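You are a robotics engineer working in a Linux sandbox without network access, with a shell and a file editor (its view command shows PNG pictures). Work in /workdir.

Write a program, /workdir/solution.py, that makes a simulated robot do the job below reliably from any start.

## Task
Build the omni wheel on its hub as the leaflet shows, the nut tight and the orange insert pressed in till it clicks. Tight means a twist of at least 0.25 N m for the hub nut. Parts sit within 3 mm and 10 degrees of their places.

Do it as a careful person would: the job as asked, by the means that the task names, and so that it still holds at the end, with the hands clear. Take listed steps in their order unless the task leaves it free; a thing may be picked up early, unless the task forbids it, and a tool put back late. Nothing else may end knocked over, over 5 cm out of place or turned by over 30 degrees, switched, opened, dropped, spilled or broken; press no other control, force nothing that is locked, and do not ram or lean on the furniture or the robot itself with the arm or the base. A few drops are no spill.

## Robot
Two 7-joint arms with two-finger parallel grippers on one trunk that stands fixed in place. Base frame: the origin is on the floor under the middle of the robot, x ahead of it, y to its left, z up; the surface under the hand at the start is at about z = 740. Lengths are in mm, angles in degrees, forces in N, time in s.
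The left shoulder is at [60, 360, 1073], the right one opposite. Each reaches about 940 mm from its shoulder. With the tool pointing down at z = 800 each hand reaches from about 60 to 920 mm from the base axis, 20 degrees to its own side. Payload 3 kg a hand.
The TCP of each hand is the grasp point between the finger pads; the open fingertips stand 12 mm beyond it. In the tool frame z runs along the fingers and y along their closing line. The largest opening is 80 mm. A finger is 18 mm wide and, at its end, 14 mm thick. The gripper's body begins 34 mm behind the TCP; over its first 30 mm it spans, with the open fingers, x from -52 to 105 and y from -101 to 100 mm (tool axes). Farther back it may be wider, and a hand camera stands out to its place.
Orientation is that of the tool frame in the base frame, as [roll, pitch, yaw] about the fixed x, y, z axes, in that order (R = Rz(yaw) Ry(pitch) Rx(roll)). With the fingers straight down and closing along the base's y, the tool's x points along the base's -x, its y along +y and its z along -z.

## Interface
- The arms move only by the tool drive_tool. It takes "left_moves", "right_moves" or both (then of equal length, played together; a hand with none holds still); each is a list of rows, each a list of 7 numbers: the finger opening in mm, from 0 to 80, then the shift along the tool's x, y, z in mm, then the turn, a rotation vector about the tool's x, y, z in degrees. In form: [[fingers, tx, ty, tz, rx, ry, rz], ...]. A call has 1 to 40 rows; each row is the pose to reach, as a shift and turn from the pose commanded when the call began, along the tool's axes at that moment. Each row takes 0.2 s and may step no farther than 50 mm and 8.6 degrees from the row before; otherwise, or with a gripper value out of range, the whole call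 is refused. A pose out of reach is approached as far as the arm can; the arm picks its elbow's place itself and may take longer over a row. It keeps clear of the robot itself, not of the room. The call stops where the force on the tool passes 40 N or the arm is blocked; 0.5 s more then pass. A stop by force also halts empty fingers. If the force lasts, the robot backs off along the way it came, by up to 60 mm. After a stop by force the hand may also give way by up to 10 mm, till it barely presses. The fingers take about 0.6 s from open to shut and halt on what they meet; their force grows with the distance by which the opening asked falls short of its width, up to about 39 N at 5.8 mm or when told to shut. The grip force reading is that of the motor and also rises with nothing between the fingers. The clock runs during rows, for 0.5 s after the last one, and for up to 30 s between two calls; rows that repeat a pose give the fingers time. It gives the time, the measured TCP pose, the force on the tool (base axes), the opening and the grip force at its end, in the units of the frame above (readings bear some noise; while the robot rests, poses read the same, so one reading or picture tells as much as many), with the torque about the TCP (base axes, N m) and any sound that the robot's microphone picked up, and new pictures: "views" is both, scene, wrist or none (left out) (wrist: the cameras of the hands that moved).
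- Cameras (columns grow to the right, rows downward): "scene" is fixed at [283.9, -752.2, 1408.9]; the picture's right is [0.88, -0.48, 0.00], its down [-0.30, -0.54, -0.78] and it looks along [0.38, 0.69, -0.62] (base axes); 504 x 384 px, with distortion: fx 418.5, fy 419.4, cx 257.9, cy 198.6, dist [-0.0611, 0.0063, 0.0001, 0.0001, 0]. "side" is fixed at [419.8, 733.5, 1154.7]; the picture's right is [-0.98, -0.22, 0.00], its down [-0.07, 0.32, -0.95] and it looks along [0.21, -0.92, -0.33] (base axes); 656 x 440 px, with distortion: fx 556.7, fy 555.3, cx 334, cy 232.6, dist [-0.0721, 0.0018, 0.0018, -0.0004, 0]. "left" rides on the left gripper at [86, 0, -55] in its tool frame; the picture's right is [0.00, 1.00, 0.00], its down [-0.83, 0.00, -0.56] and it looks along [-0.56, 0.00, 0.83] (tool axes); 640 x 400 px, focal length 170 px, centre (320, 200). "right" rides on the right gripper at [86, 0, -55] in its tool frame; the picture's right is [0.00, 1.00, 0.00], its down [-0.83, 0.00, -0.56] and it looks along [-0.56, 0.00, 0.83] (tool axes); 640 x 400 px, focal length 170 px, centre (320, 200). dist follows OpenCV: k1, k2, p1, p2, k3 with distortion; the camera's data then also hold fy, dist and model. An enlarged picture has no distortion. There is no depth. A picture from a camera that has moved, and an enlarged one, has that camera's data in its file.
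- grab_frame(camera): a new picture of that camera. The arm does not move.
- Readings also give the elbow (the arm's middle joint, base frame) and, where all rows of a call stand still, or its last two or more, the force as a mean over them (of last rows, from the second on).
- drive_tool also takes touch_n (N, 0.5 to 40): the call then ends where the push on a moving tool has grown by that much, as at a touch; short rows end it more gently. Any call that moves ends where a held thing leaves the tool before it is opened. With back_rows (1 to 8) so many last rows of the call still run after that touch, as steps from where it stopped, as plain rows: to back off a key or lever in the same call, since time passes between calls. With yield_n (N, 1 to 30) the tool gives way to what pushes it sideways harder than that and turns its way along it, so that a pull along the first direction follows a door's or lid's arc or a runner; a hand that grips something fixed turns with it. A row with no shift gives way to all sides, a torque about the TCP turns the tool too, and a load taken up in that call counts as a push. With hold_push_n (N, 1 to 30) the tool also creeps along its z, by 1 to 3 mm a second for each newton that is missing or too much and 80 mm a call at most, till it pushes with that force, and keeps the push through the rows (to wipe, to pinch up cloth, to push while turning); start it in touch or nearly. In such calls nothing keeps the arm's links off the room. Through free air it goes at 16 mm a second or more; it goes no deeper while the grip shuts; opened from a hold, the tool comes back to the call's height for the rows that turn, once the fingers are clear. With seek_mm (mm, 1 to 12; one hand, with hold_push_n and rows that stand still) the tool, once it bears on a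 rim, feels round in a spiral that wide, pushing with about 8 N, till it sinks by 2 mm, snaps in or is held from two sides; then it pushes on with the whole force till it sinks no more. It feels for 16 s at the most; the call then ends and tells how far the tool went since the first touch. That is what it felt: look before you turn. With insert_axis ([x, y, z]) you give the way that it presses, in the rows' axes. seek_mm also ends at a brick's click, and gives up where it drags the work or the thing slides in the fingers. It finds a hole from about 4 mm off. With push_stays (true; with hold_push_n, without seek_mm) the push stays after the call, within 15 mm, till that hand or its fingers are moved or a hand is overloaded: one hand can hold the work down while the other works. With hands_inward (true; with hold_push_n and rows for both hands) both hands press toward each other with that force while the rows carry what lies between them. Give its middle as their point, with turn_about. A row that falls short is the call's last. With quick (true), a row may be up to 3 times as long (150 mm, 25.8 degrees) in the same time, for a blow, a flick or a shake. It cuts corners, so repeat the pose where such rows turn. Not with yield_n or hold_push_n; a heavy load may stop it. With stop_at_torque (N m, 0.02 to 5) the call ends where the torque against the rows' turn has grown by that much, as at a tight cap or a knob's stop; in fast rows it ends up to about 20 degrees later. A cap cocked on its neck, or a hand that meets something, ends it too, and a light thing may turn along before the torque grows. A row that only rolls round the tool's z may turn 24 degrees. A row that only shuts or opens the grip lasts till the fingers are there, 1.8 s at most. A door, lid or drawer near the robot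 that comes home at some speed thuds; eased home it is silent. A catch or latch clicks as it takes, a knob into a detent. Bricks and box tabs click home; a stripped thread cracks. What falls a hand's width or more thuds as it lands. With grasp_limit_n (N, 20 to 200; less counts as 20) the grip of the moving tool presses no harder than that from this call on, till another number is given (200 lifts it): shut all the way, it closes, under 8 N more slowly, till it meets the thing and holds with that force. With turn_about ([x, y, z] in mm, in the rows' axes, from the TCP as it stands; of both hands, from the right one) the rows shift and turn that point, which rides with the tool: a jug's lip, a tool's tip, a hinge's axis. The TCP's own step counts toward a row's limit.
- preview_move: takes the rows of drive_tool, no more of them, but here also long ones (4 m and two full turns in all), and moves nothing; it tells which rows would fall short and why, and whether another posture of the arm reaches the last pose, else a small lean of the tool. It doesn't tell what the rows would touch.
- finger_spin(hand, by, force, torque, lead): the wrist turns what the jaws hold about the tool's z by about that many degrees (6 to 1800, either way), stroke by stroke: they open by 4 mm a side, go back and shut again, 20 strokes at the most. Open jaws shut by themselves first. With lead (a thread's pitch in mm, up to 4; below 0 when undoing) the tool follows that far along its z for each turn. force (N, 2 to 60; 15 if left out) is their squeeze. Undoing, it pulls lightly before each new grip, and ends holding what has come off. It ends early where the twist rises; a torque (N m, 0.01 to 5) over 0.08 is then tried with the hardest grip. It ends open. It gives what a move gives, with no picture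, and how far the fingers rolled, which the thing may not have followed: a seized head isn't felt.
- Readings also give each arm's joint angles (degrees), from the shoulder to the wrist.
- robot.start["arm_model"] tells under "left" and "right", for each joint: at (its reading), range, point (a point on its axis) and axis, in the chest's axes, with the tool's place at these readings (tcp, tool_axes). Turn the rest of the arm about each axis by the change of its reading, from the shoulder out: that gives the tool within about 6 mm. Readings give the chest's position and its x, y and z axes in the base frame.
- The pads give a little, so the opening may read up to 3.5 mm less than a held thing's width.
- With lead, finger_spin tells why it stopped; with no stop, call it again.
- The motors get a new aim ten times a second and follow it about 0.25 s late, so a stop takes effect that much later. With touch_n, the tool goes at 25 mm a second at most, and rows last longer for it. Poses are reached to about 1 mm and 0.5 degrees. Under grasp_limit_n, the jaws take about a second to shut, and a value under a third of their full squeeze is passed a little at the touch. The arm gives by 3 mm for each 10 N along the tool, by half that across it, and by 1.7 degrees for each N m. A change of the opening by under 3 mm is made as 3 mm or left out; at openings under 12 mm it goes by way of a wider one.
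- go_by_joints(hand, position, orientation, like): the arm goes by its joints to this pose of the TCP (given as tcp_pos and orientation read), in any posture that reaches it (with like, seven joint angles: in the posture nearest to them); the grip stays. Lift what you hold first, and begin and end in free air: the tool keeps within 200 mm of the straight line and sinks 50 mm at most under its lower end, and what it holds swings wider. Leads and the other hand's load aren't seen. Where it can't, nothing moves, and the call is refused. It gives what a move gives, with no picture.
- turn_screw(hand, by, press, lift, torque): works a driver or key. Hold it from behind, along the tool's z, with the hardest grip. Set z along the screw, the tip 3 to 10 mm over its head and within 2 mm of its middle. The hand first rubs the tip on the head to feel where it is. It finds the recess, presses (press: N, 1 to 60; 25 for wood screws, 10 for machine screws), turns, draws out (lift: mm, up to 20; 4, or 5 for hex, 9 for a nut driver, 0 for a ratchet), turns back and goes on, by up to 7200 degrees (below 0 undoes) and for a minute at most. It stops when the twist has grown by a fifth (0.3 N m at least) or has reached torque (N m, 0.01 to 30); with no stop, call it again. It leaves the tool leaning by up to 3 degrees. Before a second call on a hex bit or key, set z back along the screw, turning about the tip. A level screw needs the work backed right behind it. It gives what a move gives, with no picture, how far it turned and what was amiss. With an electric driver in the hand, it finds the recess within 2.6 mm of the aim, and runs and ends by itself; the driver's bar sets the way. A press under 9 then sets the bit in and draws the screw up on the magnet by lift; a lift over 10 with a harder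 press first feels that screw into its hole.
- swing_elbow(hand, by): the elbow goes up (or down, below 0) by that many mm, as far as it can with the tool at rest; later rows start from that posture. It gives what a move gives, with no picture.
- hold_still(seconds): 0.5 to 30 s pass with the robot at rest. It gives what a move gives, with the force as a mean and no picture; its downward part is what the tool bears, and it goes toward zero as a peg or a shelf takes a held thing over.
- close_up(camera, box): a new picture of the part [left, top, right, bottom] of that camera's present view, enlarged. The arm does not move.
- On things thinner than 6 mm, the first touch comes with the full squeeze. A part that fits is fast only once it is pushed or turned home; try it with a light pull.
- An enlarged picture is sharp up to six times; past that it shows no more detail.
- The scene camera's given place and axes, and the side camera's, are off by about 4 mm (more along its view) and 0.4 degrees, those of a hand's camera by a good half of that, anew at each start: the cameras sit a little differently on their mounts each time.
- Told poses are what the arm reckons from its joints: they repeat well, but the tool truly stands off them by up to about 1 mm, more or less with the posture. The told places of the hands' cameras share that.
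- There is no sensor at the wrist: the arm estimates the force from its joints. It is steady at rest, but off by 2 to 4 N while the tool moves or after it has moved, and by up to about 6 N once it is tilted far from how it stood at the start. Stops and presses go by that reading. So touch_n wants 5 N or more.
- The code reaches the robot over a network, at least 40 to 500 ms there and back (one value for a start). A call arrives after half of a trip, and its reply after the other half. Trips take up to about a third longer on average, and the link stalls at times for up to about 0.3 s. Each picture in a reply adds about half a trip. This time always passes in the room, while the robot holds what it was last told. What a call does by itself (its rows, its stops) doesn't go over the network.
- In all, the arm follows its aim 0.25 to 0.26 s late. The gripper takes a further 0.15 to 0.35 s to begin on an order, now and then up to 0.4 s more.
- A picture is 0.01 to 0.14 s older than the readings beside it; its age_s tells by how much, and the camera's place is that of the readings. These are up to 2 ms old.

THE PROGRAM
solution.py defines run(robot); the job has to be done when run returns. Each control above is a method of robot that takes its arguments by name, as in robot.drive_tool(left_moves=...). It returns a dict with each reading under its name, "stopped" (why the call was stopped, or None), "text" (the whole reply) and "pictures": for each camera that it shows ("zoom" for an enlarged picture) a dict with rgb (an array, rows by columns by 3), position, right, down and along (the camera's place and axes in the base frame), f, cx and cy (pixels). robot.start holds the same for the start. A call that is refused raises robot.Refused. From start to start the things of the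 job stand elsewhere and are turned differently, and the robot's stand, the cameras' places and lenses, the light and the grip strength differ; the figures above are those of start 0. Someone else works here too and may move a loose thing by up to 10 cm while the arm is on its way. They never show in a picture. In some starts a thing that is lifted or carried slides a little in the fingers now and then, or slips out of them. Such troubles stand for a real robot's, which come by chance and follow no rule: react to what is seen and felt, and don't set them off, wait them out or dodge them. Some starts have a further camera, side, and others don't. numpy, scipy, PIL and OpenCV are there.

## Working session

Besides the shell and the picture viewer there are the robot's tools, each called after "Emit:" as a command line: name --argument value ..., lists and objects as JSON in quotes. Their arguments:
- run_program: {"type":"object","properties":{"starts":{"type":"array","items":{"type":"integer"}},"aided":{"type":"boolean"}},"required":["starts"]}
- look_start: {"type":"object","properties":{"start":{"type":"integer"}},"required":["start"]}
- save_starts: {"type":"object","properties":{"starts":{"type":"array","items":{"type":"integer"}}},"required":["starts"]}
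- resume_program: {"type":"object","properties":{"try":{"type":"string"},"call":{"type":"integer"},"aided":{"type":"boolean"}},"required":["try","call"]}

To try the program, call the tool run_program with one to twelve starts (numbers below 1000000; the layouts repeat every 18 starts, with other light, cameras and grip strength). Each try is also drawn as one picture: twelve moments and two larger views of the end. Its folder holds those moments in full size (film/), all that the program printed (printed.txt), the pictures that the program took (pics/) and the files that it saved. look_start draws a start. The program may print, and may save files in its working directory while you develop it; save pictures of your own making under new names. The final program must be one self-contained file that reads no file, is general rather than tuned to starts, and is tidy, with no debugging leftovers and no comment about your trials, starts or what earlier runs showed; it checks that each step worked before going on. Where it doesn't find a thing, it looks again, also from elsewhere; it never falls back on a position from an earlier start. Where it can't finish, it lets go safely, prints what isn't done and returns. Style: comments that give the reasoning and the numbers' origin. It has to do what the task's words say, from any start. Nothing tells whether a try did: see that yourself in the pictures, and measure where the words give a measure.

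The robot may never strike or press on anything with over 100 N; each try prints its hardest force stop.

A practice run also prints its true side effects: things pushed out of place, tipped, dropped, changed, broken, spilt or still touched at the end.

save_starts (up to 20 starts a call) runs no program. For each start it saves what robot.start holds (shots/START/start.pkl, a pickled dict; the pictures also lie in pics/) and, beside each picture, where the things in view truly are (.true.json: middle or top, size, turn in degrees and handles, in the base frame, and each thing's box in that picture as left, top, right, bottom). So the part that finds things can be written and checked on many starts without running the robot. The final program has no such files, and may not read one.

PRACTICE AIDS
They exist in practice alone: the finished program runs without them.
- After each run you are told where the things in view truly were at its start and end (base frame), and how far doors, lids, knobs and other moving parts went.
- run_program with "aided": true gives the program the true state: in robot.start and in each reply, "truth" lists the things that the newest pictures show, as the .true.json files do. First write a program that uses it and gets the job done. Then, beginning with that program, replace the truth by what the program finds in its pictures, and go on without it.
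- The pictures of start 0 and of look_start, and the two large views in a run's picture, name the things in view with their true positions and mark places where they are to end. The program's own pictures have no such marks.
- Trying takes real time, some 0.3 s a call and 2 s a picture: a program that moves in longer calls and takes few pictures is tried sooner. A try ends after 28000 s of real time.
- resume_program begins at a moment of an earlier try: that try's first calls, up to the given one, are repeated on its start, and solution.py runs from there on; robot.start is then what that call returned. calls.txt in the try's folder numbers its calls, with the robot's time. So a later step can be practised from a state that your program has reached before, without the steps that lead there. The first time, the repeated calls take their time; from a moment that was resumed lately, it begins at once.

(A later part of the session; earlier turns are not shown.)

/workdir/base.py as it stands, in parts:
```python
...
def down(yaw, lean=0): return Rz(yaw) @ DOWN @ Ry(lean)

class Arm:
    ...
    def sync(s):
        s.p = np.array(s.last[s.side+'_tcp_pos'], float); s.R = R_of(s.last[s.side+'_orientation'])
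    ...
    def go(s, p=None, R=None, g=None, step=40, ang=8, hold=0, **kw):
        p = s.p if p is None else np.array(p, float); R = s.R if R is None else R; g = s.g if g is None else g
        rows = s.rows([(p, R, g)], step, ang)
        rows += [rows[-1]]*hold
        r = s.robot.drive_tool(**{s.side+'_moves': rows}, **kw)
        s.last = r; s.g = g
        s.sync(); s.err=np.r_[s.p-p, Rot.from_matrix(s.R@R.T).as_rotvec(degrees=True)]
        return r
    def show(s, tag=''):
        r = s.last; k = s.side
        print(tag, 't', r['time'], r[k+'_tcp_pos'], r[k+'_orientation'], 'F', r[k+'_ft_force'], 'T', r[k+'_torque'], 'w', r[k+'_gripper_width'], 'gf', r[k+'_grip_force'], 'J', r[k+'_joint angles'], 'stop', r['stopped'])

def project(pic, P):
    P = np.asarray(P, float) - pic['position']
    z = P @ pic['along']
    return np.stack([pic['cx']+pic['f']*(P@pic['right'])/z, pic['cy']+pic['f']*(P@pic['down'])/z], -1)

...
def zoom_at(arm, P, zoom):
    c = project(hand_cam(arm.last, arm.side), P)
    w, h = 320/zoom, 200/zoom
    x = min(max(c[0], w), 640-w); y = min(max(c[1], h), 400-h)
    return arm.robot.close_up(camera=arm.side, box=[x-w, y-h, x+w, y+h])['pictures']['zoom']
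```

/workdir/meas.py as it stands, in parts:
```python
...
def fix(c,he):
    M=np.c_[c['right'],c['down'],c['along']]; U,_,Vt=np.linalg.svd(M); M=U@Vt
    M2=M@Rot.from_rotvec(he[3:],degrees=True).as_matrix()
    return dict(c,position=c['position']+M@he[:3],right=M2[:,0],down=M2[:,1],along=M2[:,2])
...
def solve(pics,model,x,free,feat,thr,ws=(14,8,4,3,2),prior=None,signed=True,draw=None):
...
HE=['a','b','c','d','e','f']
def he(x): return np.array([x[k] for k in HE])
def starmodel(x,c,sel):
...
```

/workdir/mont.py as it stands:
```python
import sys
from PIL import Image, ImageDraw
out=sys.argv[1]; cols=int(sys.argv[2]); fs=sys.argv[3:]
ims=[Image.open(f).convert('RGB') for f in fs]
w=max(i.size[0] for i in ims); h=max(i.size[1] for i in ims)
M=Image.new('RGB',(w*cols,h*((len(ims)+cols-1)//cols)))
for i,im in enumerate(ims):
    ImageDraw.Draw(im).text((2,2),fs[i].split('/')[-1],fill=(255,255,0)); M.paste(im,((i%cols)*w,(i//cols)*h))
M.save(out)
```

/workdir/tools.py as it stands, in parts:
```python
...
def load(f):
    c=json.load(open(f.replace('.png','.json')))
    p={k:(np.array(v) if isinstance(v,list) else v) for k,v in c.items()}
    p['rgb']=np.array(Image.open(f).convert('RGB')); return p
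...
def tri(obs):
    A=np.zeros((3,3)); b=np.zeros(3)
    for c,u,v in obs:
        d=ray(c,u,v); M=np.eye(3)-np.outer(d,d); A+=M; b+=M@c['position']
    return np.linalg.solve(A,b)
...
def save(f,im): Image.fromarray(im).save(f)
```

View /workdir/w/a.png

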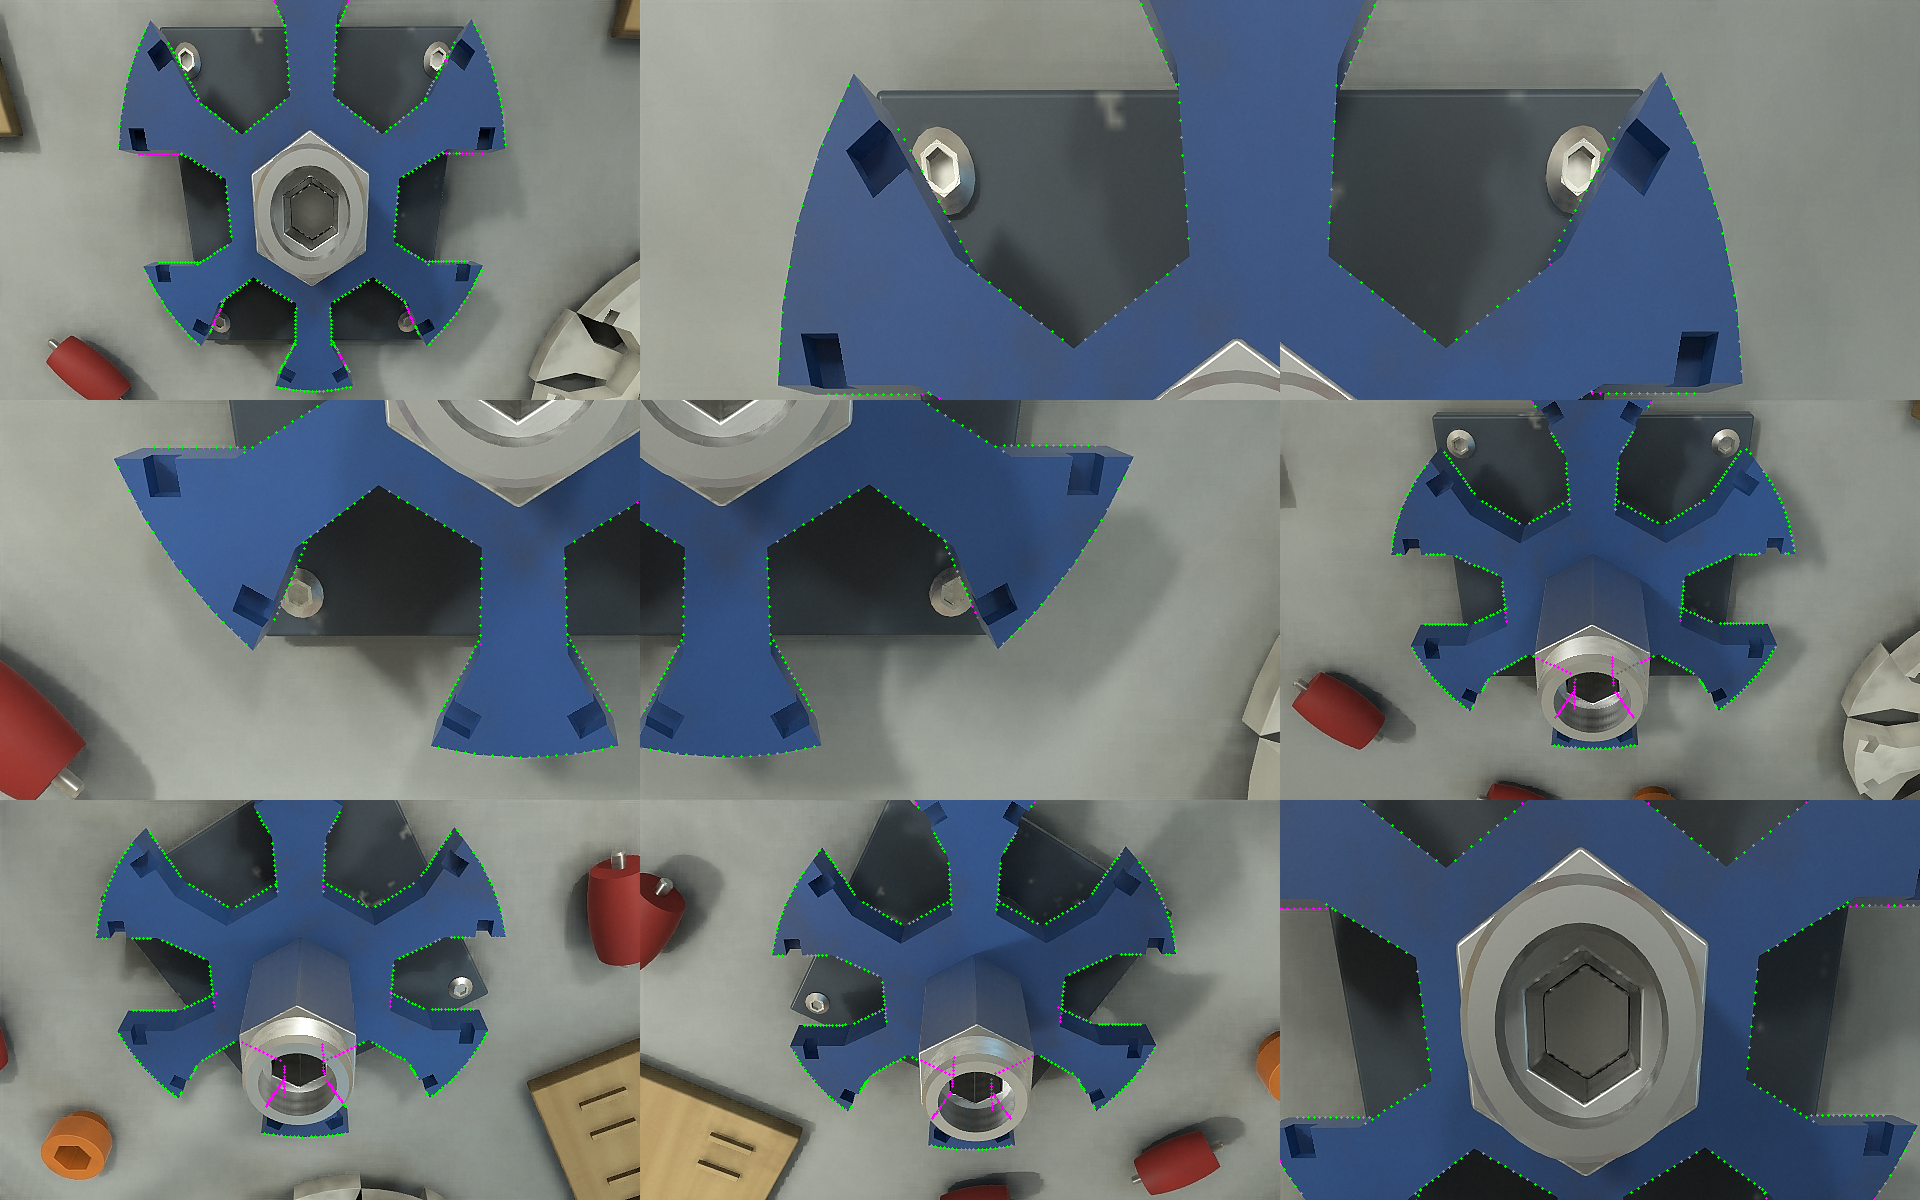

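```bash
cd /workdir && cat >> meas.py <<'EOF'
def rollermodel(x,c,sel):
    cc=fix(c,he(x)); k=c.get('tag','')
    Rm=Rot.from_euler('yz',[x['pitch'+k],x['yaw'+k]],degrees=True).as_matrix(); C=np.array([x['x'+k],x['y'+k],x['z'+k]])
    e=Rm.T@(cc['position']-C); Lh=x['L']; r0=x['r0']; r1=x['r1']
    s=np.linspace(-.92,.92,25)*Lh; r=r0-(r0-r1)*(s/Lh)**2; dr=-2*(r0-r1)*s/Lh**2
    rho=np.hypot(e[1],e[2]); a0=np.arctan2(e[2],e[1]); cs=(r+dr*(e[0]-s))/rho
    P=[];N=[];T=[];keep=[]
    for sg in (1,-1):
        a=a0+sg*np.arccos(np.clip(cs,-1,1)); P.append(np.c_[s,r*np.cos(a),r*np.sin(a)]); N.append(np.c_[-dr,np.cos(a),np.sin(a)]); keep.append(abs(cs)<1)
        T.append(np.cross(N[-1],P[-1]-e))
    a=np.linspace(0,2*np.pi,48,endpoint=False)
    for sg in (1,-1):
        p=np.c_[0*a+sg*Lh,r1*np.cos(a),r1*np.sin(a)]; ns=np.c_[0*a+sg*2*(r0-r1)/Lh,np.cos(a),np.sin(a)]
        side=((e-p)*ns).sum(1)>0; face=sg*e[0]>Lh
        P.append(p);N.append(ns+[sg,0,0]);T.append(np.c_[0*a,-np.sin(a),np.cos(a)]);keep.append(side!=face)
    if sel is None: sel=np.concatenate(keep)
    u=lambda v:v/np.linalg.norm(v,axis=1)[:,None]
    return cc,np.vstack(P)[sel]@Rm.T+C,(u(np.vstack(N)[sel])@Rm.T,u(np.vstack(T)[sel])@Rm.T),sel
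EOF
python3 - <<'EOF'
from meas import *
d='runs/003_start0/pics/'
pics=[load(f) for f in sorted(glob.glob(d+'*zoom.png'))[:8]]+[load('runs/004_start0/pics/034_zoom.png')]
x=dict(x=690,y=-89.7,z=776,yaw=30,R=60.3,h=15.65,rk=41,ri=27,hi=8.46,t=13,**{k:0 for k in HE})
pr={k:(0,3) for k in 'abc'}|{k:(0,.3) for k in 'def'}|{'z':(776,.001)}
x=solve(pics,starmodel,x,['x','y','z','yaw']+HE,blue,4,prior=pr,ws=(20,14,8,4,3,2))
d='runs/007_start0/pics/'
lean=[load(d+f'{i:03d}_zoom.png') for i in (18,19,22,62,71,73)]
for p in lean: solve([p],starmodel,x,['x','y','z'],blue,4,ws=(10,8,4,3,2))
del pr['z']
x=solve(pics+lean,starmodel,x,list(x),blue,4,ws=(8,4,3,2,2),prior=pr)
json.dump(x,open('w/x0.json','w'))
for p in lean: solve([p],starmodel,x,['x','y','z'],blue,4,ws=(4,3,2))
d4='runs/004_start0/pics/'
y=dict(x,x=766,y=-336,z=750,yaw=40,t=10)
tp=[load(d4+'014_zoom.png'),load(d4+'016_zoom.png')]
y=solve(tp,starmodel,y,['x','y','z','yaw'],blue,4,ws=(14,8,4))
y=solve(tp,starmodel,y,['x','y','z','yaw','R','h','rk','t'],blue,4,ws=(4,3,2))
rp=[load(d4+'026_zoom.png'),load(d+'005_zoom.png'),load(d+'008_zoom.png')]
r=dict(x,x=540,y=-134,z=750,yaw=78,pitch=0,L=15,r0=10,r1=8)
r=solve(rp,rollermodel,r,['x','y','z','yaw'],red,6,ws=(14,8,4))
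r=solve(rp,rollermodel,r,['x','y','z','yaw','pitch','L','r0','r1'],red,6,ws=(4,3,2),draw='w/a.png')
for p in rp: solve([p],rollermodel,r,['x','y','z','yaw','pitch'],red,6,ws=(4,3,2))
for p in rp: solve([p],rollermodel,r,['x','y','L','r0','r1'],red,6,ws=(4,3,2))
json.dump(r,open('w/r0.json','w'))
for i in (19,22,31,36,45,51,56,62):
    p=load(d+f'{i:03d}_zoom.png'); Rt=np.c_[-.826*p['down']-.563*p['along'],p['right'],-.563*p['down']+.826*p['along']]; C=p['position']+Rt@[-86,0,62]
    print(i); a=solve([p],rollermodel,dict(r,x=C[0],y=C[1],z=C[2],yaw=0,pitch=0),['x','y','z','yaw','pitch'],red,6,ws=(14,8,4,3,2))
    print('   in tool', (Rt.T@(np.array([a['x'],a['y'],a['z']])-p['position'])+[86,0,-55]).round(2))
EOF
```

```text
n [np.int64(385), np.int64(86), np.int64(84), np.int64(152), np.int64(145), np.int64(338), np.int64(335), np.int64(339), np.int64(185)] med 0.2 {'x': 690.552, 'y': -89.597, 'z': 776.0, 'yaw': 30.007, 'a': -0.557, 'b': 1.644, 'c': 1.468, 'd': -0.099, 'e': -0.069, 'f': 0.147}
n [np.int64(207)] med 0.093 {'x': 690.229, 'y': -90.111, 'z': 775.847}
n [np.int64(40)] med 0.185 {'x': 690.146, 'y': -90.202, 'z': 776.097}
n [np.int64(27)] med 0.147 {'x': 690.066, 'y': -90.199, 'z': 776.104}
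n [np.int64(43)] med 0.236 {'x': 689.922, 'y': -90.108, 'z': 775.877}
n [np.int64(115)] med 0.214 {'x': 690.424, 'y': -90.132, 'z': 776.193}
n [np.int64(177)] med 0.168 {'x': 690.148, 'y': -89.963, 'z': 776.092}
n [np.int64(387), np.int64(86), np.int64(84), np.int64(152), np.int64(145), np.int64(338), np.int64(336), np.int64(339), np.int64(183), np.int64(207), np.int64(40), np.int64(28), np.int64(28), np.int64(115), np.int64(176)] med 0.238 {'x': 690.535, 'y': -89.579, 'z': 774.717, 'yaw': 30.0, 'R': 60.336, 'h': 15.666, 'rk': 41.011, 'ri': 27.014, 'hi': 8.466, 't': 12.975, 'a': -0.512, 'b': 1.182, 'c': 2.497, 'd': -0.029, 'e': -0.08, 'f': 0.151}
n [np.int64(206)] med 0.074 {'x': 690.362, 'y': -89.61, 'z': 774.698}
n [np.int64(40)] med 0.063 {'x': 690.429, 'y': -89.643, 'z': 774.831}
n [np.int64(27)] med 0.137 {'x': 690.328, 'y': -89.665, 'z': 774.868}
n [np.int64(45)] med 0.149 {'x': 690.301, 'y': -89.524, 'z': 774.571}
n [np.int64(115)] med 0.106 {'x': 690.604, 'y': -89.601, 'z': 774.927}
n [np.int64(177)] med 0.156 {'x': 690.229, 'y': -89.442, 'z': 774.809}
n [np.int64(369), np.int64(379)] med 0.588 {'x': 766.51, 'y': -335.416, 'z': 750.358, 'yaw': 40.435}
n [np.int64(347), np.int64(374)] med 0.267 {'x': 766.507, 'y': -335.496, 'z': 750.267, 'yaw': 40.436, 'R': 60.357, 'h': 15.821, 'rk': 41.035, 't': 8.598}
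n [np.int64(97), np.int64(91), np.int64(86)] med 0.777 {'x': 539.986, 'y': -133.786, 'z': 751.372, 'yaw': 78.296}
n [np.int64(40), np.int64(91), np.int64(86)] med 0.313 {'x': 540.008, 'y': -133.735, 'z': 751.102, 'yaw': 78.311, 'pitch': -0.209, 'L': 15.022, 'r0': 9.993, 'r1': 8.157}
n [np.int64(97)] med 0.113 {'x': 540.72, 'y': -133.803, 'z': 751.02, 'yaw': 77.983, 'pitch': 0.315}
n [np.int64(91)] med 0.088 {'x': 539.866, 'y': -133.789, 'z': 751.175, 'yaw': 78.243, 'pitch': 0.018}
n [np.int64(86)] med 0.109 {'x': 540.029, 'y': -133.731, 'z': 751.096, 'yaw': 78.274, 'pitch': -0.204}
n [np.int64(97)] med 0.101 {'x': 540.65, 'y': -133.812, 'L': 15.062, 'r0': 9.983, 'r1': 8.11}
n [np.int64(91)] med 0.072 {'x': 539.874, 'y': -133.746, 'L': 15.066, 'r0': 9.988, 'r1': 8.124}
n [np.int64(86)] med 0.107 {'x': 540.028, 'y': -133.738, 'L': 15.025, 'r0': 9.992, 'r1': 8.153}
19
n [np.int64(60)] med 0.133 {'x': 687.953, 'y': -139.665, 'z': 788.718, 'yaw': 0.016, 'pitch': -1.118}
   in tool [0.24 0.22 6.21]
22
n [np.int64(64)] med 0.124 {'x': 688.393, 'y': -140.109, 'z': 782.27, 'yaw': 0.095, 'pitch': -0.661}
   in tool [0.39 0.22 6.1 ]
31
n [np.int64(68)] med 0.138 {'x': 687.049, 'y': -139.762, 'z': 782.396, 'yaw': 0.075, 'pitch': -0.405}
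   in tool [0.39 0.22 6.12]
36
n [np.int64(62)] med 0.135 {'x': 688.721, 'y': -139.784, 'z': 782.121, 'yaw': 0.023, 'pitch': -0.706}
   in tool [0.3  0.22 6.18]
45
n [np.int64(68)] med 0.137 {'x': 686.955, 'y': -139.608, 'z': 782.665, 'yaw': 0.066, 'pitch': -0.423}
   in tool [0.37 0.22 6.15]
51
n [np.int64(62)] med 0.122 {'x': 688.475, 'y': -139.415, 'z': 782.591, 'yaw': 0.245, 'pitch': -0.845}
   in tool [0.32 0.22 6.2 ]
56
n [np.int64(68)] med 0.138 {'x': 686.675, 'y': -140.306, 'z': 782.721, 'yaw': 0.167, 'pitch': -0.656}
   in tool [0.38 0.21 6.15]
62
n [np.int64(48)] med 0.122 {'x': 690.12, 'y': -139.815, 'z': 775.058, 'yaw': -0.347, 'pitch': -0.563}
   in tool [0.42 0.22 6.16]
```

```bash
cd /workdir && cat >> meas.py <<'EOF'
def ringmodel(x,c,sel):
    cc=fix(c,he(x)); a=np.linspace(0,2*np.pi,72,endpoint=False)+.04
    n=np.c_[np.cos(a),np.sin(a),0*a]; P=n*x['r']+[x['x'],x['y'],x['z']]
    return cc,P,(n,np.c_[-n[:,1],n[:,0],0*a]),sel
def hexmodel(x,c,sel):
    cc=fix(c,he(x)); a=np.repeat(np.radians(x['yaw']+60*np.arange(6)),10); t=np.tile(np.linspace(-.48,.48,10),6)
    n=np.c_[np.cos(a),np.sin(a),0*a]; T=np.c_[-n[:,1],n[:,0],0*a]; P=(n+T*t[:,None])*x['r']+[x['x'],x['y'],x['z']]
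    return cc,P,(n,T),sel
def topmodel(x,c,sel):
    cc,P,N,sel=starmodel(dict(x,t=0),c,sel); return cc,P,N,sel
grey=lambda c:c['rgb'].astype(float).mean(2)
EOF
python3 - <<'EOF'
from meas import *
x=json.load(open('w/x0.json'))
d='runs/003_start0/pics/';d4='runs/004_start0/pics/'
hp=[load(d+f'{i:03d}_zoom.png') for i in (3,10,12,15)]+[load(d4+'034_zoom.png')]
F=[fix(p,he(x)) for p in hp]
# manual points on hub top: bore rim left/right in 003 and 010
for nm,(a,b) in dict(boreL=((271,212),(914-640,1096-800)),boreR=((349,212),(990-640,1096-800)),outL=((259,212),(902-640,1096-800)),hexv=((310,131),(952-640,1025-800)),sock=((310,176),(952-640,1103-800))).items():
    print(nm,tri([(F[0],*a),(F[1],*b)]).round(1))
h=dict(x,z=824,r=9.2)
h=solve(hp,ringmodel,h,['z','r','x','y'],grey,2,ws=(5,3,2),signed=False,draw='w/a1.png')
h2=solve(hp,ringmodel,dict(h,r=12),['r'],grey,1,ws=(4,2),signed=False)
h3=solve(hp,hexmodel,dict(x,r=13.6,z=814.5),['r','z'],grey,2,ws=(5,3,2),signed=False,draw='w/a2.png')
tp=[load(d4+'014_zoom.png'),load(d4+'016_zoom.png')]
t=dict(x,x=766.5,y=-335.5,z=758.5,r=23)
print('top boss');t=solve(tp,ringmodel,t,['z','r','x','y'],grey,1,ws=(8,5,3,2),signed=False,draw='w/a3.png')
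t=solve(tp,hexmodel,dict(t,r=14,yaw=10.4),['r','yaw','z'],grey,1,ws=(5,3,2),signed=False,draw='w/a4.png')
np_=[load(d4+'019_zoom.png'),load(d4+'021_zoom.png')]
print('nut');t=solve(np_,ringmodel,dict(x,x=518,y=-298,z=752,r=13.3),['z','r','x','y'],grey,1,ws=(12,8,5,3,2),signed=False,draw='w/a5.png')
ip=[load(d4+'030_zoom.png')]
print('insert');t=solve(ip,ringmodel,dict(x,x=813,y=-63,z=760,r=12),['r','x','y'],grey,.5,ws=(12,8,5,3,2),signed=False,draw='w/a6.png')
t=solve(ip,hexmodel,dict(t,r=6.5,yaw=0),['r','yaw'],grey,.5,ws=(8,5,3,2),signed=False)
wp=[load(d4+f'{i:03d}_zoom.png') for i in (3,6,7,8,9,10)]
w=dict(x,x=757,y=72,z=763,yaw=14,**{k:0 for k in HE})
pr={k:(0,2) for k in 'abc'}|{k:(0,.3) for k in 'def'}
print('white');w=solve(wp,topmodel,w,['x','y','z','yaw'],grey,1,ws=(8,5,3),signed=False)
w=solve(wp,topmodel,w,['x','y','z','yaw']+HE,grey,1,ws=(5,3,2),signed=False,prior=pr)
w=solve(wp,topmodel,w,['x','y','z','yaw','R','h','rk','ri','hi'],grey,1,ws=(3,2),signed=False,draw='w/b.png')
b=solve(wp,ringmodel,dict(w,z=w['z']+7,r=20.5),['z','r'],grey,1,ws=(8,5,3,2),signed=False)
b=solve(wp,hexmodel,dict(b,r=14,yaw=44),['r','yaw','z'],grey,1,ws=(5,3,2),signed=False)
b=solve(wp,topmodel,dict(w,z=w['z']-13,yaw=w['yaw']+30),['z'],grey,1,ws=(8,5,3,2),signed=False)
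A=[np.array(Image.open(f'w/a{i}.png')) for i in range(1,7)]
save('w/a.png',np.vstack([np.hstack([A[0][:400,640:1280],A[1][:400,640:1280],A[2][:400,640:1280]]),np.hstack([A[3][:400,640:1280],A[4][:400,640:1280],A[5][:400,:640]])]))
EOF
```

```text
boreL [689.5 -98.5 822.2]
boreR [689.6 -80.6 822.2]
outL [ 689.5 -101.3  822.2]
hexv [674.5 -89.5 814.6]
sock [683.3 -89.4 832.6]
n [np.int64(71), np.int64(71), np.int64(71), np.int64(71), np.int64(70)] med 0.337 {'z': 823.693, 'r': 9.113, 'x': 690.614, 'y': -89.518}
n [np.int64(64), np.int64(71), np.int64(70), np.int64(72), np.int64(68)] med 0.342 {'r': 11.959}
n [np.int64(60), np.int64(52), np.int64(54), np.int64(48), np.int64(47)] med 0.433 {'r': 13.978, 'z': 814.346}
top boss
n [np.int64(70), np.int64(71)] med 0.287 {'z': 759.282, 'r': 25.878, 'x': 766.455, 'y': -335.414}
n [np.int64(60), np.int64(28)] med 0.383 {'r': 13.66, 'yaw': 10.29, 'z': 757.505}
nut
n [np.int64(72), np.int64(68)] med 0.109 {'z': 752.373, 'r': 13.335, 'x': 517.954, 'y': -297.034}
insert
n [np.int64(70)] med 0.131 {'r': 12.394, 'x': 814.141, 'y': -63.154}
n [np.int64(60)] med 0.254 {'r': 6.567, 'yaw': -0.058}
white
n [np.int64(273), np.int64(401), np.int64(168), np.int64(151), np.int64(218), np.int64(156)] med 0.411 {'x': 758.011, 'y': 70.136, 'z': 762.497, 'yaw': 13.968}
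n [np.int64(404), np.int64(400), np.int64(165), np.int64(140), np.int64(217), np.int64(155)] med 0.161 {'x': 785.249, 'y': 37.594, 'z': 789.214, 'yaw': -15.863, 'a': 10.241, 'b': 46.344, 'c': -0.799, 'd': -0.082, 'e': -16.615, 'f': 24.741}
n [np.int64(408), np.int64(400), np.int64(169), np.int64(149), np.int64(218), np.int64(156)] med 0.16 {'x': 785.25, 'y': 37.589, 'z': 789.205, 'yaw': -15.864, 'R': 60.358, 'h': 15.613, 'rk': 40.925, 'ri': 27.003, 'hi': 8.45}
n [np.int64(67), np.int64(72), np.int64(60), np.int64(15), np.int64(36), np.int64(53)] med 0.366 {'z': 797.501, 'r': 20.909}
n [np.int64(27), np.int64(37), np.int64(24), np.int64(0), np.int64(17), np.int64(30)] med 0.777 {'r': 13.63, 'yaw': 43.774, 'z': 797.742}
n [np.int64(310), np.int64(370), np.int64(129), np.int64(170), np.int64(187), np.int64(125)] med 0.459 {'z': 775.857}
```

View /workdir/w/a.png

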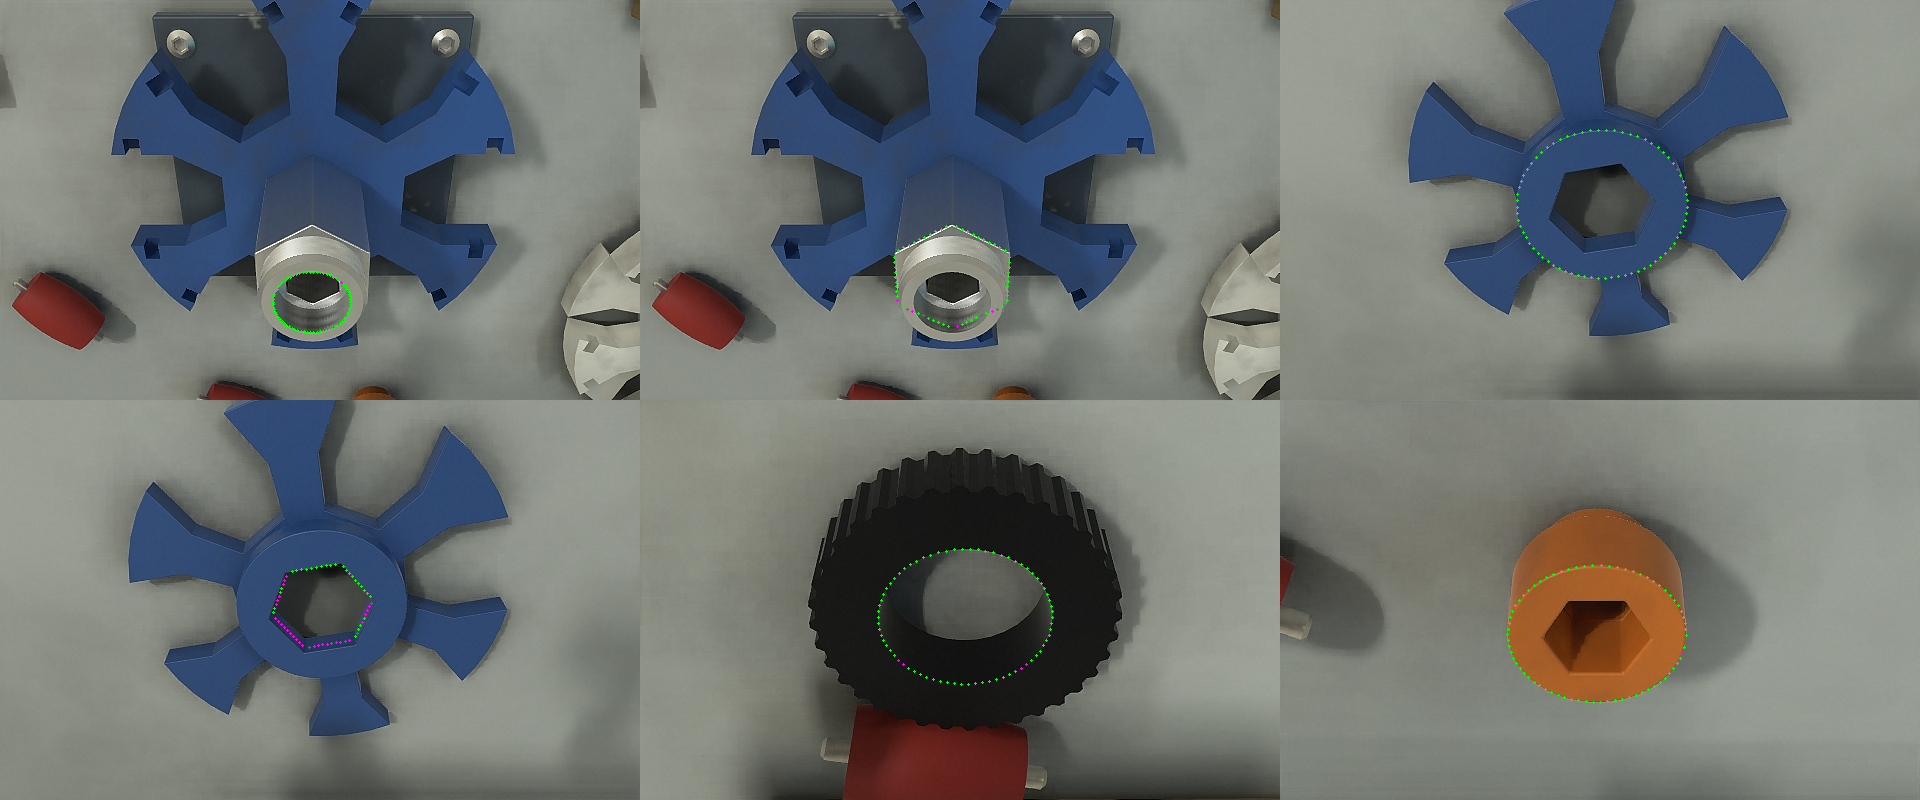

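```bash
cd /workdir && cat base.py > solution.py && cat >> solution.py <<'EOF'
np.set_printoptions(precision=2, suppress=True, linewidth=150)
def extra(r): return {k:v for k,v in r.items() if not k.startswith(('left_','right_','chest','text','pictures','truth')) and 'joints allow' not in k}
def run(robot):
    A = Arm(robot,'right'); L = Arm(robot,'left')
    H=np.array([690.4,-89.6,773.5])
    def fine(A,P,R,tol=.25):
        for i in range(6):
            A.go(P,R)
            if np.hypot(*A.err[:2])<tol: break
    def side(P,w=55):
        c=project(robot.start['pictures']['side'],P); robot.close_up(camera='side',box=[c[0]-w,c[1]-w*.67,c[0]+w,c[1]+w*.67])
    A.go([450,-450,1000])
    C=np.array([757,72,775.5]); R=down(14)
    L.go(C+[0,0,90],R,g=56); fine(L,C+[0,0,20],R,.5); L.go(C,R,step=5); L.go(g=0); L.show('white'); 
    L.go(C+[0,0,100]); zoom_at(L,L.p+[0,0,-12],1.7)
    R=down(0); T=H+[0,0,35.5]
    L.go(T+[0,0,70],R); fine(L,T+[0,0,54],R); zoom_at(L,L.p+[0,0,-12],1.7)
    r=L.go(L.p-[0,0,56],R,step=2,touch_n=7); print('white down',L.p-T,extra(r)); side(H+[0,0,40])
    if L.p[2]-T[2]>3:
        r=robot.drive_tool(left_moves=[[0,0,0,0,0,0,0]]*3,hold_push_n=10,seek_mm=3); L.last=r; L.sync(); print('seek',L.p-T,extra(r)); L.show()
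        r=L.go([L.p[0],L.p[1],T[2]-2],R,step=2,touch_n=8); print('white down',L.p-T,extra(r))
    L.go(g=54,hold=2); L.go(L.p+[0,0,80]); zoom_at(L,H+[0,0,22],2.6); side(H+[0,0,30]); L.go([450,450,1000])
    C=np.array([766.3,-335.6,762.5]); R=down(-19.6)
    A.go(C+[0,0,100],R,g=66); fine(A,C+[0,0,20],R,.5); A.go(C,R,step=5); A.go(g=0); A.show('top')
    A.go(C+[0,0,110]); zoom_at(A,A.p+[0,0,-12],1.7)
    R=down(0); T=H+[0,0,44.5]
    A.go(T+[0,0,60],R); fine(A,T+[0,0,32],R)
    r=A.go(A.p-[0,0,34],R,step=2,touch_n=7); print('top down',A.p-T,extra(r)); side(H+[0,0,40])
    if A.p[2]-T[2]>3:
        r=robot.drive_tool(right_moves=[[0,0,0,0,0,0,0]]*3,hold_push_n=10,seek_mm=3); A.last=r; A.sync(); print('seek',A.p-T,extra(r)); A.show()
        r=A.go([A.p[0],A.p[1],T[2]-2],R,step=2,touch_n=8); print('top down',A.p-T,extra(r))
    A.go(g=64,hold=2); A.go(A.p+[0,0,70]); zoom_at(A,H+[0,0,31],2.6); side(H+[0,0,30])
    C=np.array([518,-297.5,754]); R=down(0)
    A.go(C+[0,0,130],R,g=62); fine(A,C+[0,0,25],R,.5); A.go(C,R,step=5); A.go(g=0); A.show('nut'); A.go(C+[0,0,110]); zoom_at(A,A.p+[0,0,-8],3.5)
    T=H+[0,0,54]
    A.go(T+[0,0,40],R); fine(A,T+[0,0,14],R); zoom_at(A,A.p+[0,0,-20],2)
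    r=A.go(A.p-[0,0,16],R,step=1.5,touch_n=6); print('nut down',A.p-T,extra(r)); side(H+[0,0,45],35)
    for i in range(3):
        r=robot.finger_spin(hand='right',by=720,force=20,torque=0.35,lead=1.5); A.last=r; A.sync(); A.g=r['right_gripper_width']; print('spin',A.p-T,extra(r)); A.show(); side(H+[0,0,45],35); zoom_at(A,H+[0,0,45],3.5)
    A.go(A.p+[0,0,50],g=62); zoom_at(A,H+[0,0,45],4)
    print(r['text'])
EOF
```

```text
(no output)
```

Emit:
run_program --starts '[0]'

```text
start 0: the program ran to its end; ended at 262 s after 66 calls; force stops 1, the hardest at 40 N; side effects: none; picture: runs/008_start0/film.png
truly, at the start (base frame, mm): white middle plate middle [757.0, 72.0, 755.0], turned 104.0 degrees; blue top plate middle [766.0, -336.0, 749.0], turned -170.0 degrees; red roller middle [810.0, -124.0, 750.0], turned 154.0 degrees; red roller middle [638.0, 201.0, 750.0], turned -120.0 degrees; red roller middle [486.0, -174.0, 750.0], turned 107.0 degrees; red roller middle [595.0, -51.0, 750.0], turned -11.0 degrees; red roller middle [553.0, -44.0, 750.0], turned -81.0 degrees; red roller middle [540.0, -134.0, 750.0], turned -12.0 degrees; red roller middle [380.0, -25.0, 750.0], turned 75.0 degrees; red roller middle [752.0, -190.0, 750.0], turned 132.0 degrees; red roller middle [453.0, -9.0, 750.0], turned 72.0 degrees; red roller middle [551.0, -303.0, 750.0], turned -10.0 degrees; red roller middle [588.0, -130.0, 750.0], turned -15.0 degrees; red roller middle [446.0, -345.0, 750.0], turned -56.0 degrees; hub nut middle [518.0, -298.0, 745.0], turned -81.0 degrees; orange hub insert middle [813.0, -63.0, 749.0], turned -60.0 degrees
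truly, at the end (base frame, mm): white middle plate middle [741.0, 136.0, 755.0], turned 103.0 degrees; blue top plate middle [690.0, -90.0, 782.0], turned -154.0 degrees; red roller middle [810.0, -124.0, 750.0], turned 154.0 degrees; red roller middle [638.0, 201.0, 750.0], turned -120.0 degrees; red roller middle [486.0, -174.0, 750.0], turned 107.0 degrees; red roller middle [595.0, -51.0, 750.0], turned -11.0 degrees; red roller middle [553.0, -44.0, 750.0], turned -81.0 degrees; red roller middle [540.0, -134.0, 750.0], turned -12.0 degrees; red roller middle [380.0, -25.0, 750.0], turned 75.0 degrees; red roller middle [752.0, -190.0, 750.0], turned 132.0 degrees; red roller middle [453.0, -9.0, 750.0], turned 72.0 degrees; red roller middle [553.0, -303.0, 750.0], turned -11.0 degrees; red roller middle [588.0, -130.0, 750.0], turned -15.0 degrees; red roller middle [446.0, -345.0, 750.0], turned -56.0 degrees; hub nut middle [690.0, -90.0, 818.0], turned -85.0 degrees; orange hub insert middle [813.0, -63.0, 749.0], turned -60.0 degrees
.01] w 50.7 gf 39.5 J [5.3, 52.5, -3.9, 85.6, 4.2, 42.0, 19.2] stop None
top down [-0.3 -0.3 -1.3] {'stopped': None, 'time': 57.0, 'stops so far': '1, the hardest at 40 N'}
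nut t 68.1 [518.7, -297.9, 754.6] [179.8, 0.0, -179.9] F [0.0, -0.9, -0.1] T [-0.04, 0.05, 0.12] w 46.7 gf 39.5 J [8.5, 26.3, -0.5, 141.6, 1.9, 12.1, 6.0] stop None
nut down [ 0.8 -0.9  4.8] {'stopped': "stopped in row 8 (right hand): the force on the tool changed by as much as was asked; the commanded pose now lies on the row's line, as far along as the tool got", 'time': 78.5, 'stops so far': '1, the hardest at 40 N', 'stopped in row 8 (right hand)': "the force on the tool changed by as much as was asked; the commanded pose now lies on the row's line, as far along as the tool got"}
spin [ 0.2 -0.9  2.9] {'stopped': None, 'time': 132.8, 'stops so far': '1, the hardest at 40 N', 'fingers rolled': 720.0, 'strokes': 6}
 t 132.8 [690.6, -90.5, 830.4] [178.9, -0.5, 179.7] F [0.1, -0.8, 0.2] T [0.02, -0.04, -0.11] w 71.2 gf 0.0 J [20.2, 41.5, 3.2, 94.4, -1.3, 44.2, 23.7] stop None
spin [-1.  -1.1  2.8] {'stopped': None, 'time': 194.1, 'stops so far': '1, the hardest at 40 N', 'fingers rolled': 720.0, 'strokes': 6}
 t 194.1 [689.4, -90.7, 830.3] [178.4, -0.3, -179.4] F [0.8, -0.8, -0.2] T [-0.01, 0.15, 0.02] w 71.8 gf 0.0 J [19.9, 41.2, 3.4, 95.1, -1.0, 43.5, 22.6] stop None
spin [-0.3 -1.1  4. ] {'stopped': None, 'time': 260.9, 'stops so far': '1, the hardest at 40 N', 'fingers rolled': 720.0, 'strokes': 6}
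 t 260.9 [690.1, -90.7, 831.5] [178.3, -0.7, -177.8] F [-0.7, -0.9, -0.6] T [-0.11, -0.03, 0.04] w 70.9 gf 0.1 J [19.6, 41.4, 3.8, 94.4, -1.0, 44.4, 20.9] stop None
time: 260.9
left_tcp_pos: [451.9, 450.6, 1000.0]
left_orientation: [-179.8, 0.1, -179.7]
left_ft_force: [1.0, 0.6, 0.0]
left_mean force: [0.82, 0.64, 0.18]
left_torque: [0.04, 0.24, -0.01]
left_gripper_width: 54.0
left_grip_force: 0.1
left_joint angles: [-1.1, -20.2, -12.1, 151.0, -5.3, 48.8, -8.8]
left_elbow: [25.8, 377.0, 1397.0]
right_tcp_pos: [690.1, -90.7, 831.5]
right_orientation: [178.3, -0.7, -177.8]
right_ft_force: [-0.7, -0.9, -0.6]
right_mean force: [-0.68, -0.69, -0.62]
right_torque: [-0.11, -0.03, 0.04]
right_gripper_width: 70.9
right_grip_force: 0.1
right_joint angles: [19.6, 41.4, 3.8, 94.4, -1.0, 44.4, 20.9]
right_elbow: [313.0, -264.1, 1256.0]
chest position: [0.1, 0.1, 1073.0]
chest axes: [[1.0, 0.0, 0.0], [0.0, 1.0, 0.0], [0.0, 0.0, 1.0]]
stops so far: 1, the hardest at 40 N
fingers rolled: 720.0
strokes: 6
```

```bash
cd /workdir && d=$(ls -d runs/* | tail -1); cat $d/printed.txt | cut -c1-700 | head -30; python3 mont.py w/a.png 4 $(ls $d/pics/*.png | tail -n +5)
```

```text
white t 8.1 [757.1, 72.4, 775.2] [-179.9, 0.2, -166.3] F [0.2, 1.6, 0.9] T [-0.1, 0.17, 0.04] w 0.0 gf 30.6 J [20.3, 60.1, 3.1, 68.8, -3.5, 50.9, 37.8] stop None
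white down [ 0.7 -0.1 25.6] {'stopped': "stopped in row 16 (left hand): the force on the tool changed by as much as was asked; the commanded pose now lies on the row's line, as far along as the tool got", 'time': 19.7, 'stopped in row 16 (left hand)': "the force on the tool changed by as much as was asked; the commanded pose now lies on the row's line, as far along as the tool got"}
seek [-0.1  2.5 25.6] {'stopped': 'stopped in row 3 (left hand): the force on the tool passed its limit at 40 N (the readings are from after the stop); the commanded pose is now the measured one', 'time': 30.7, 'the left tool went since the first touch': [-1.2, 2.9, 0.2], 'stops so far': '1, the hardest at 40 N', 'stopped in row 3 (left hand)': 'the force on the tool passed its limit at 40 N (the readings are from after the stop); the commanded pose is now the measured one'}
 t 30.7 [690.3, -87.1, 834.6] [-179.8, 0.0, -179.5] F [2.1, -1.2, 1.0] T [0.23, 0.47, 0.0] w 8.6 gf 0.1 J [31.5, 58.6, 6.2, 62.5, -6.0, 59.0, 38.3] stop stopped in row 3 (left hand): the force on the tool passed its limit at 40 N (the readings are from after the stop); the commanded pose is now the measured one
white down [-0.1  2.7 25.5] {'stopped': "stopped in row 4 (left hand): the force on the tool changed by as much as was asked; the commanded pose now lies on the row's line, as far along as the tool got", 'time': 32.0, 'stops so far': '1, the hardest at 40 N', 'stopped in row 4 (left hand)': "the force on the tool changed by as much as was asked; the commanded pose now lies on the row's line, as far along as the tool got"}
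top t 47.8 [766.2, -335.3, 762.7] [-179.8, 0.1, 160.6] F [0.7, -0.7, 1.6] T [-0.05, -0.04, 0.01] w 50.7 gf 39.5 J [5.3, 52.5, -3.9, 85.6, 4.2, 42.0, 19.2] stop None
top down [-0.3 -0.3 -1.3] {'stopped': None, 'time': 57.0, 'stops so far': '1, the hardest at 40 N'}
nut t 68.1 [518.7, -297.9, 754.6] [179.8, 0.0, -179.9] F [0.0, -0.9, -0.1] T [-0.04, 0.05, 0.12] w 46.7 gf 39.5 J [8.5, 26.3, -0.5, 141.6, 1.9, 12.1, 6.0] stop None
nut down [ 0.8 -0.9  4.8] {'stopped': "stopped in row 8 (right hand): the force on the tool changed by as much as was asked; the commanded pose now lies on the row's line, as far along as the tool got", 'time': 78.5, 'stops so far': '1, the hardest at 40 N', 'stopped in row 8 (right hand)': "the force on the tool changed by as much as was asked; the commanded pose now lies on the row's line, as far along as the tool got"}
spin [ 0.2 -0.9  2.9] {'stopped': None, 'time': 132.8, 'stops so far': '1, the hardest at 40 N', 'fingers rolled': 720.0, 'strokes': 6}
 t 132.8 [690.6, -90.5, 830.4] [178.9, -0.5, 179.7] F [0.1, -0.8, 0.2] T [0.02, -0.04, -0.11] w 71.2 gf 0.0 J [20.2, 41.5, 3.2, 94.4, -1.3, 44.2, 23.7] stop None
spin [-1.  -1.1  2.8] {'stopped': None, 'time': 194.1, 'stops so far': '1, the hardest at 40 N', 'fingers rolled': 720.0, 'strokes': 6}
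 t 194.1 [689.4, -90.7, 830.3] [178.4, -0.3, -179.4] F [0.8, -0.8, -0.2] T [-0.01, 0.15, 0.02] w 71.8 gf 0.0 J [19.9, 41.2, 3.4, 95.1, -1.0, 43.5, 22.6] stop None
spin [-0.3 -1.1  4. ] {'stopped': None, 'time': 260.9, 'stops so far': '1, the hardest at 40 N', 'fingers rolled': 720.0, 'strokes': 6}
 t 260.9 [690.1, -90.7, 831.5] [178.3, -0.7, -177.8] F [-0.7, -0.9, -0.6] T [-0.11, -0.03, 0.04] w 70.9 gf 0.1 J [19.6, 41.4, 3.8, 94.4, -1.0, 44.4, 20.9] stop None
time: 260.9
left_tcp_pos: [451.9, 450.6, 1000.0]
left_orientation: [-179.8, 0.1, -179.7]
left_ft_force: [1.0, 0.6, 0.0]
left_mean force: [0.82, 0.64, 0.18]
left_torque: [0.04, 0.24, -0.01]
left_gripper_width: 54.0
left_grip_force: 0.1
left_joint angles: [-1.1, -20.2, -12.1, 151.0, -5.3, 48.8, -8.8]
left_elbow: [25.8, 377.0, 1397.0]
right_tcp_pos: [690.1, -90.7, 831.5]
right_orientation: [178.3, -0.7, -177.8]
right_ft_force: [-0.7, -0.9, -0.6]
right_mean force: [-0.68, -0.69, -0.62]
right_torque: [-0.11, -0.03, 0.04]
```

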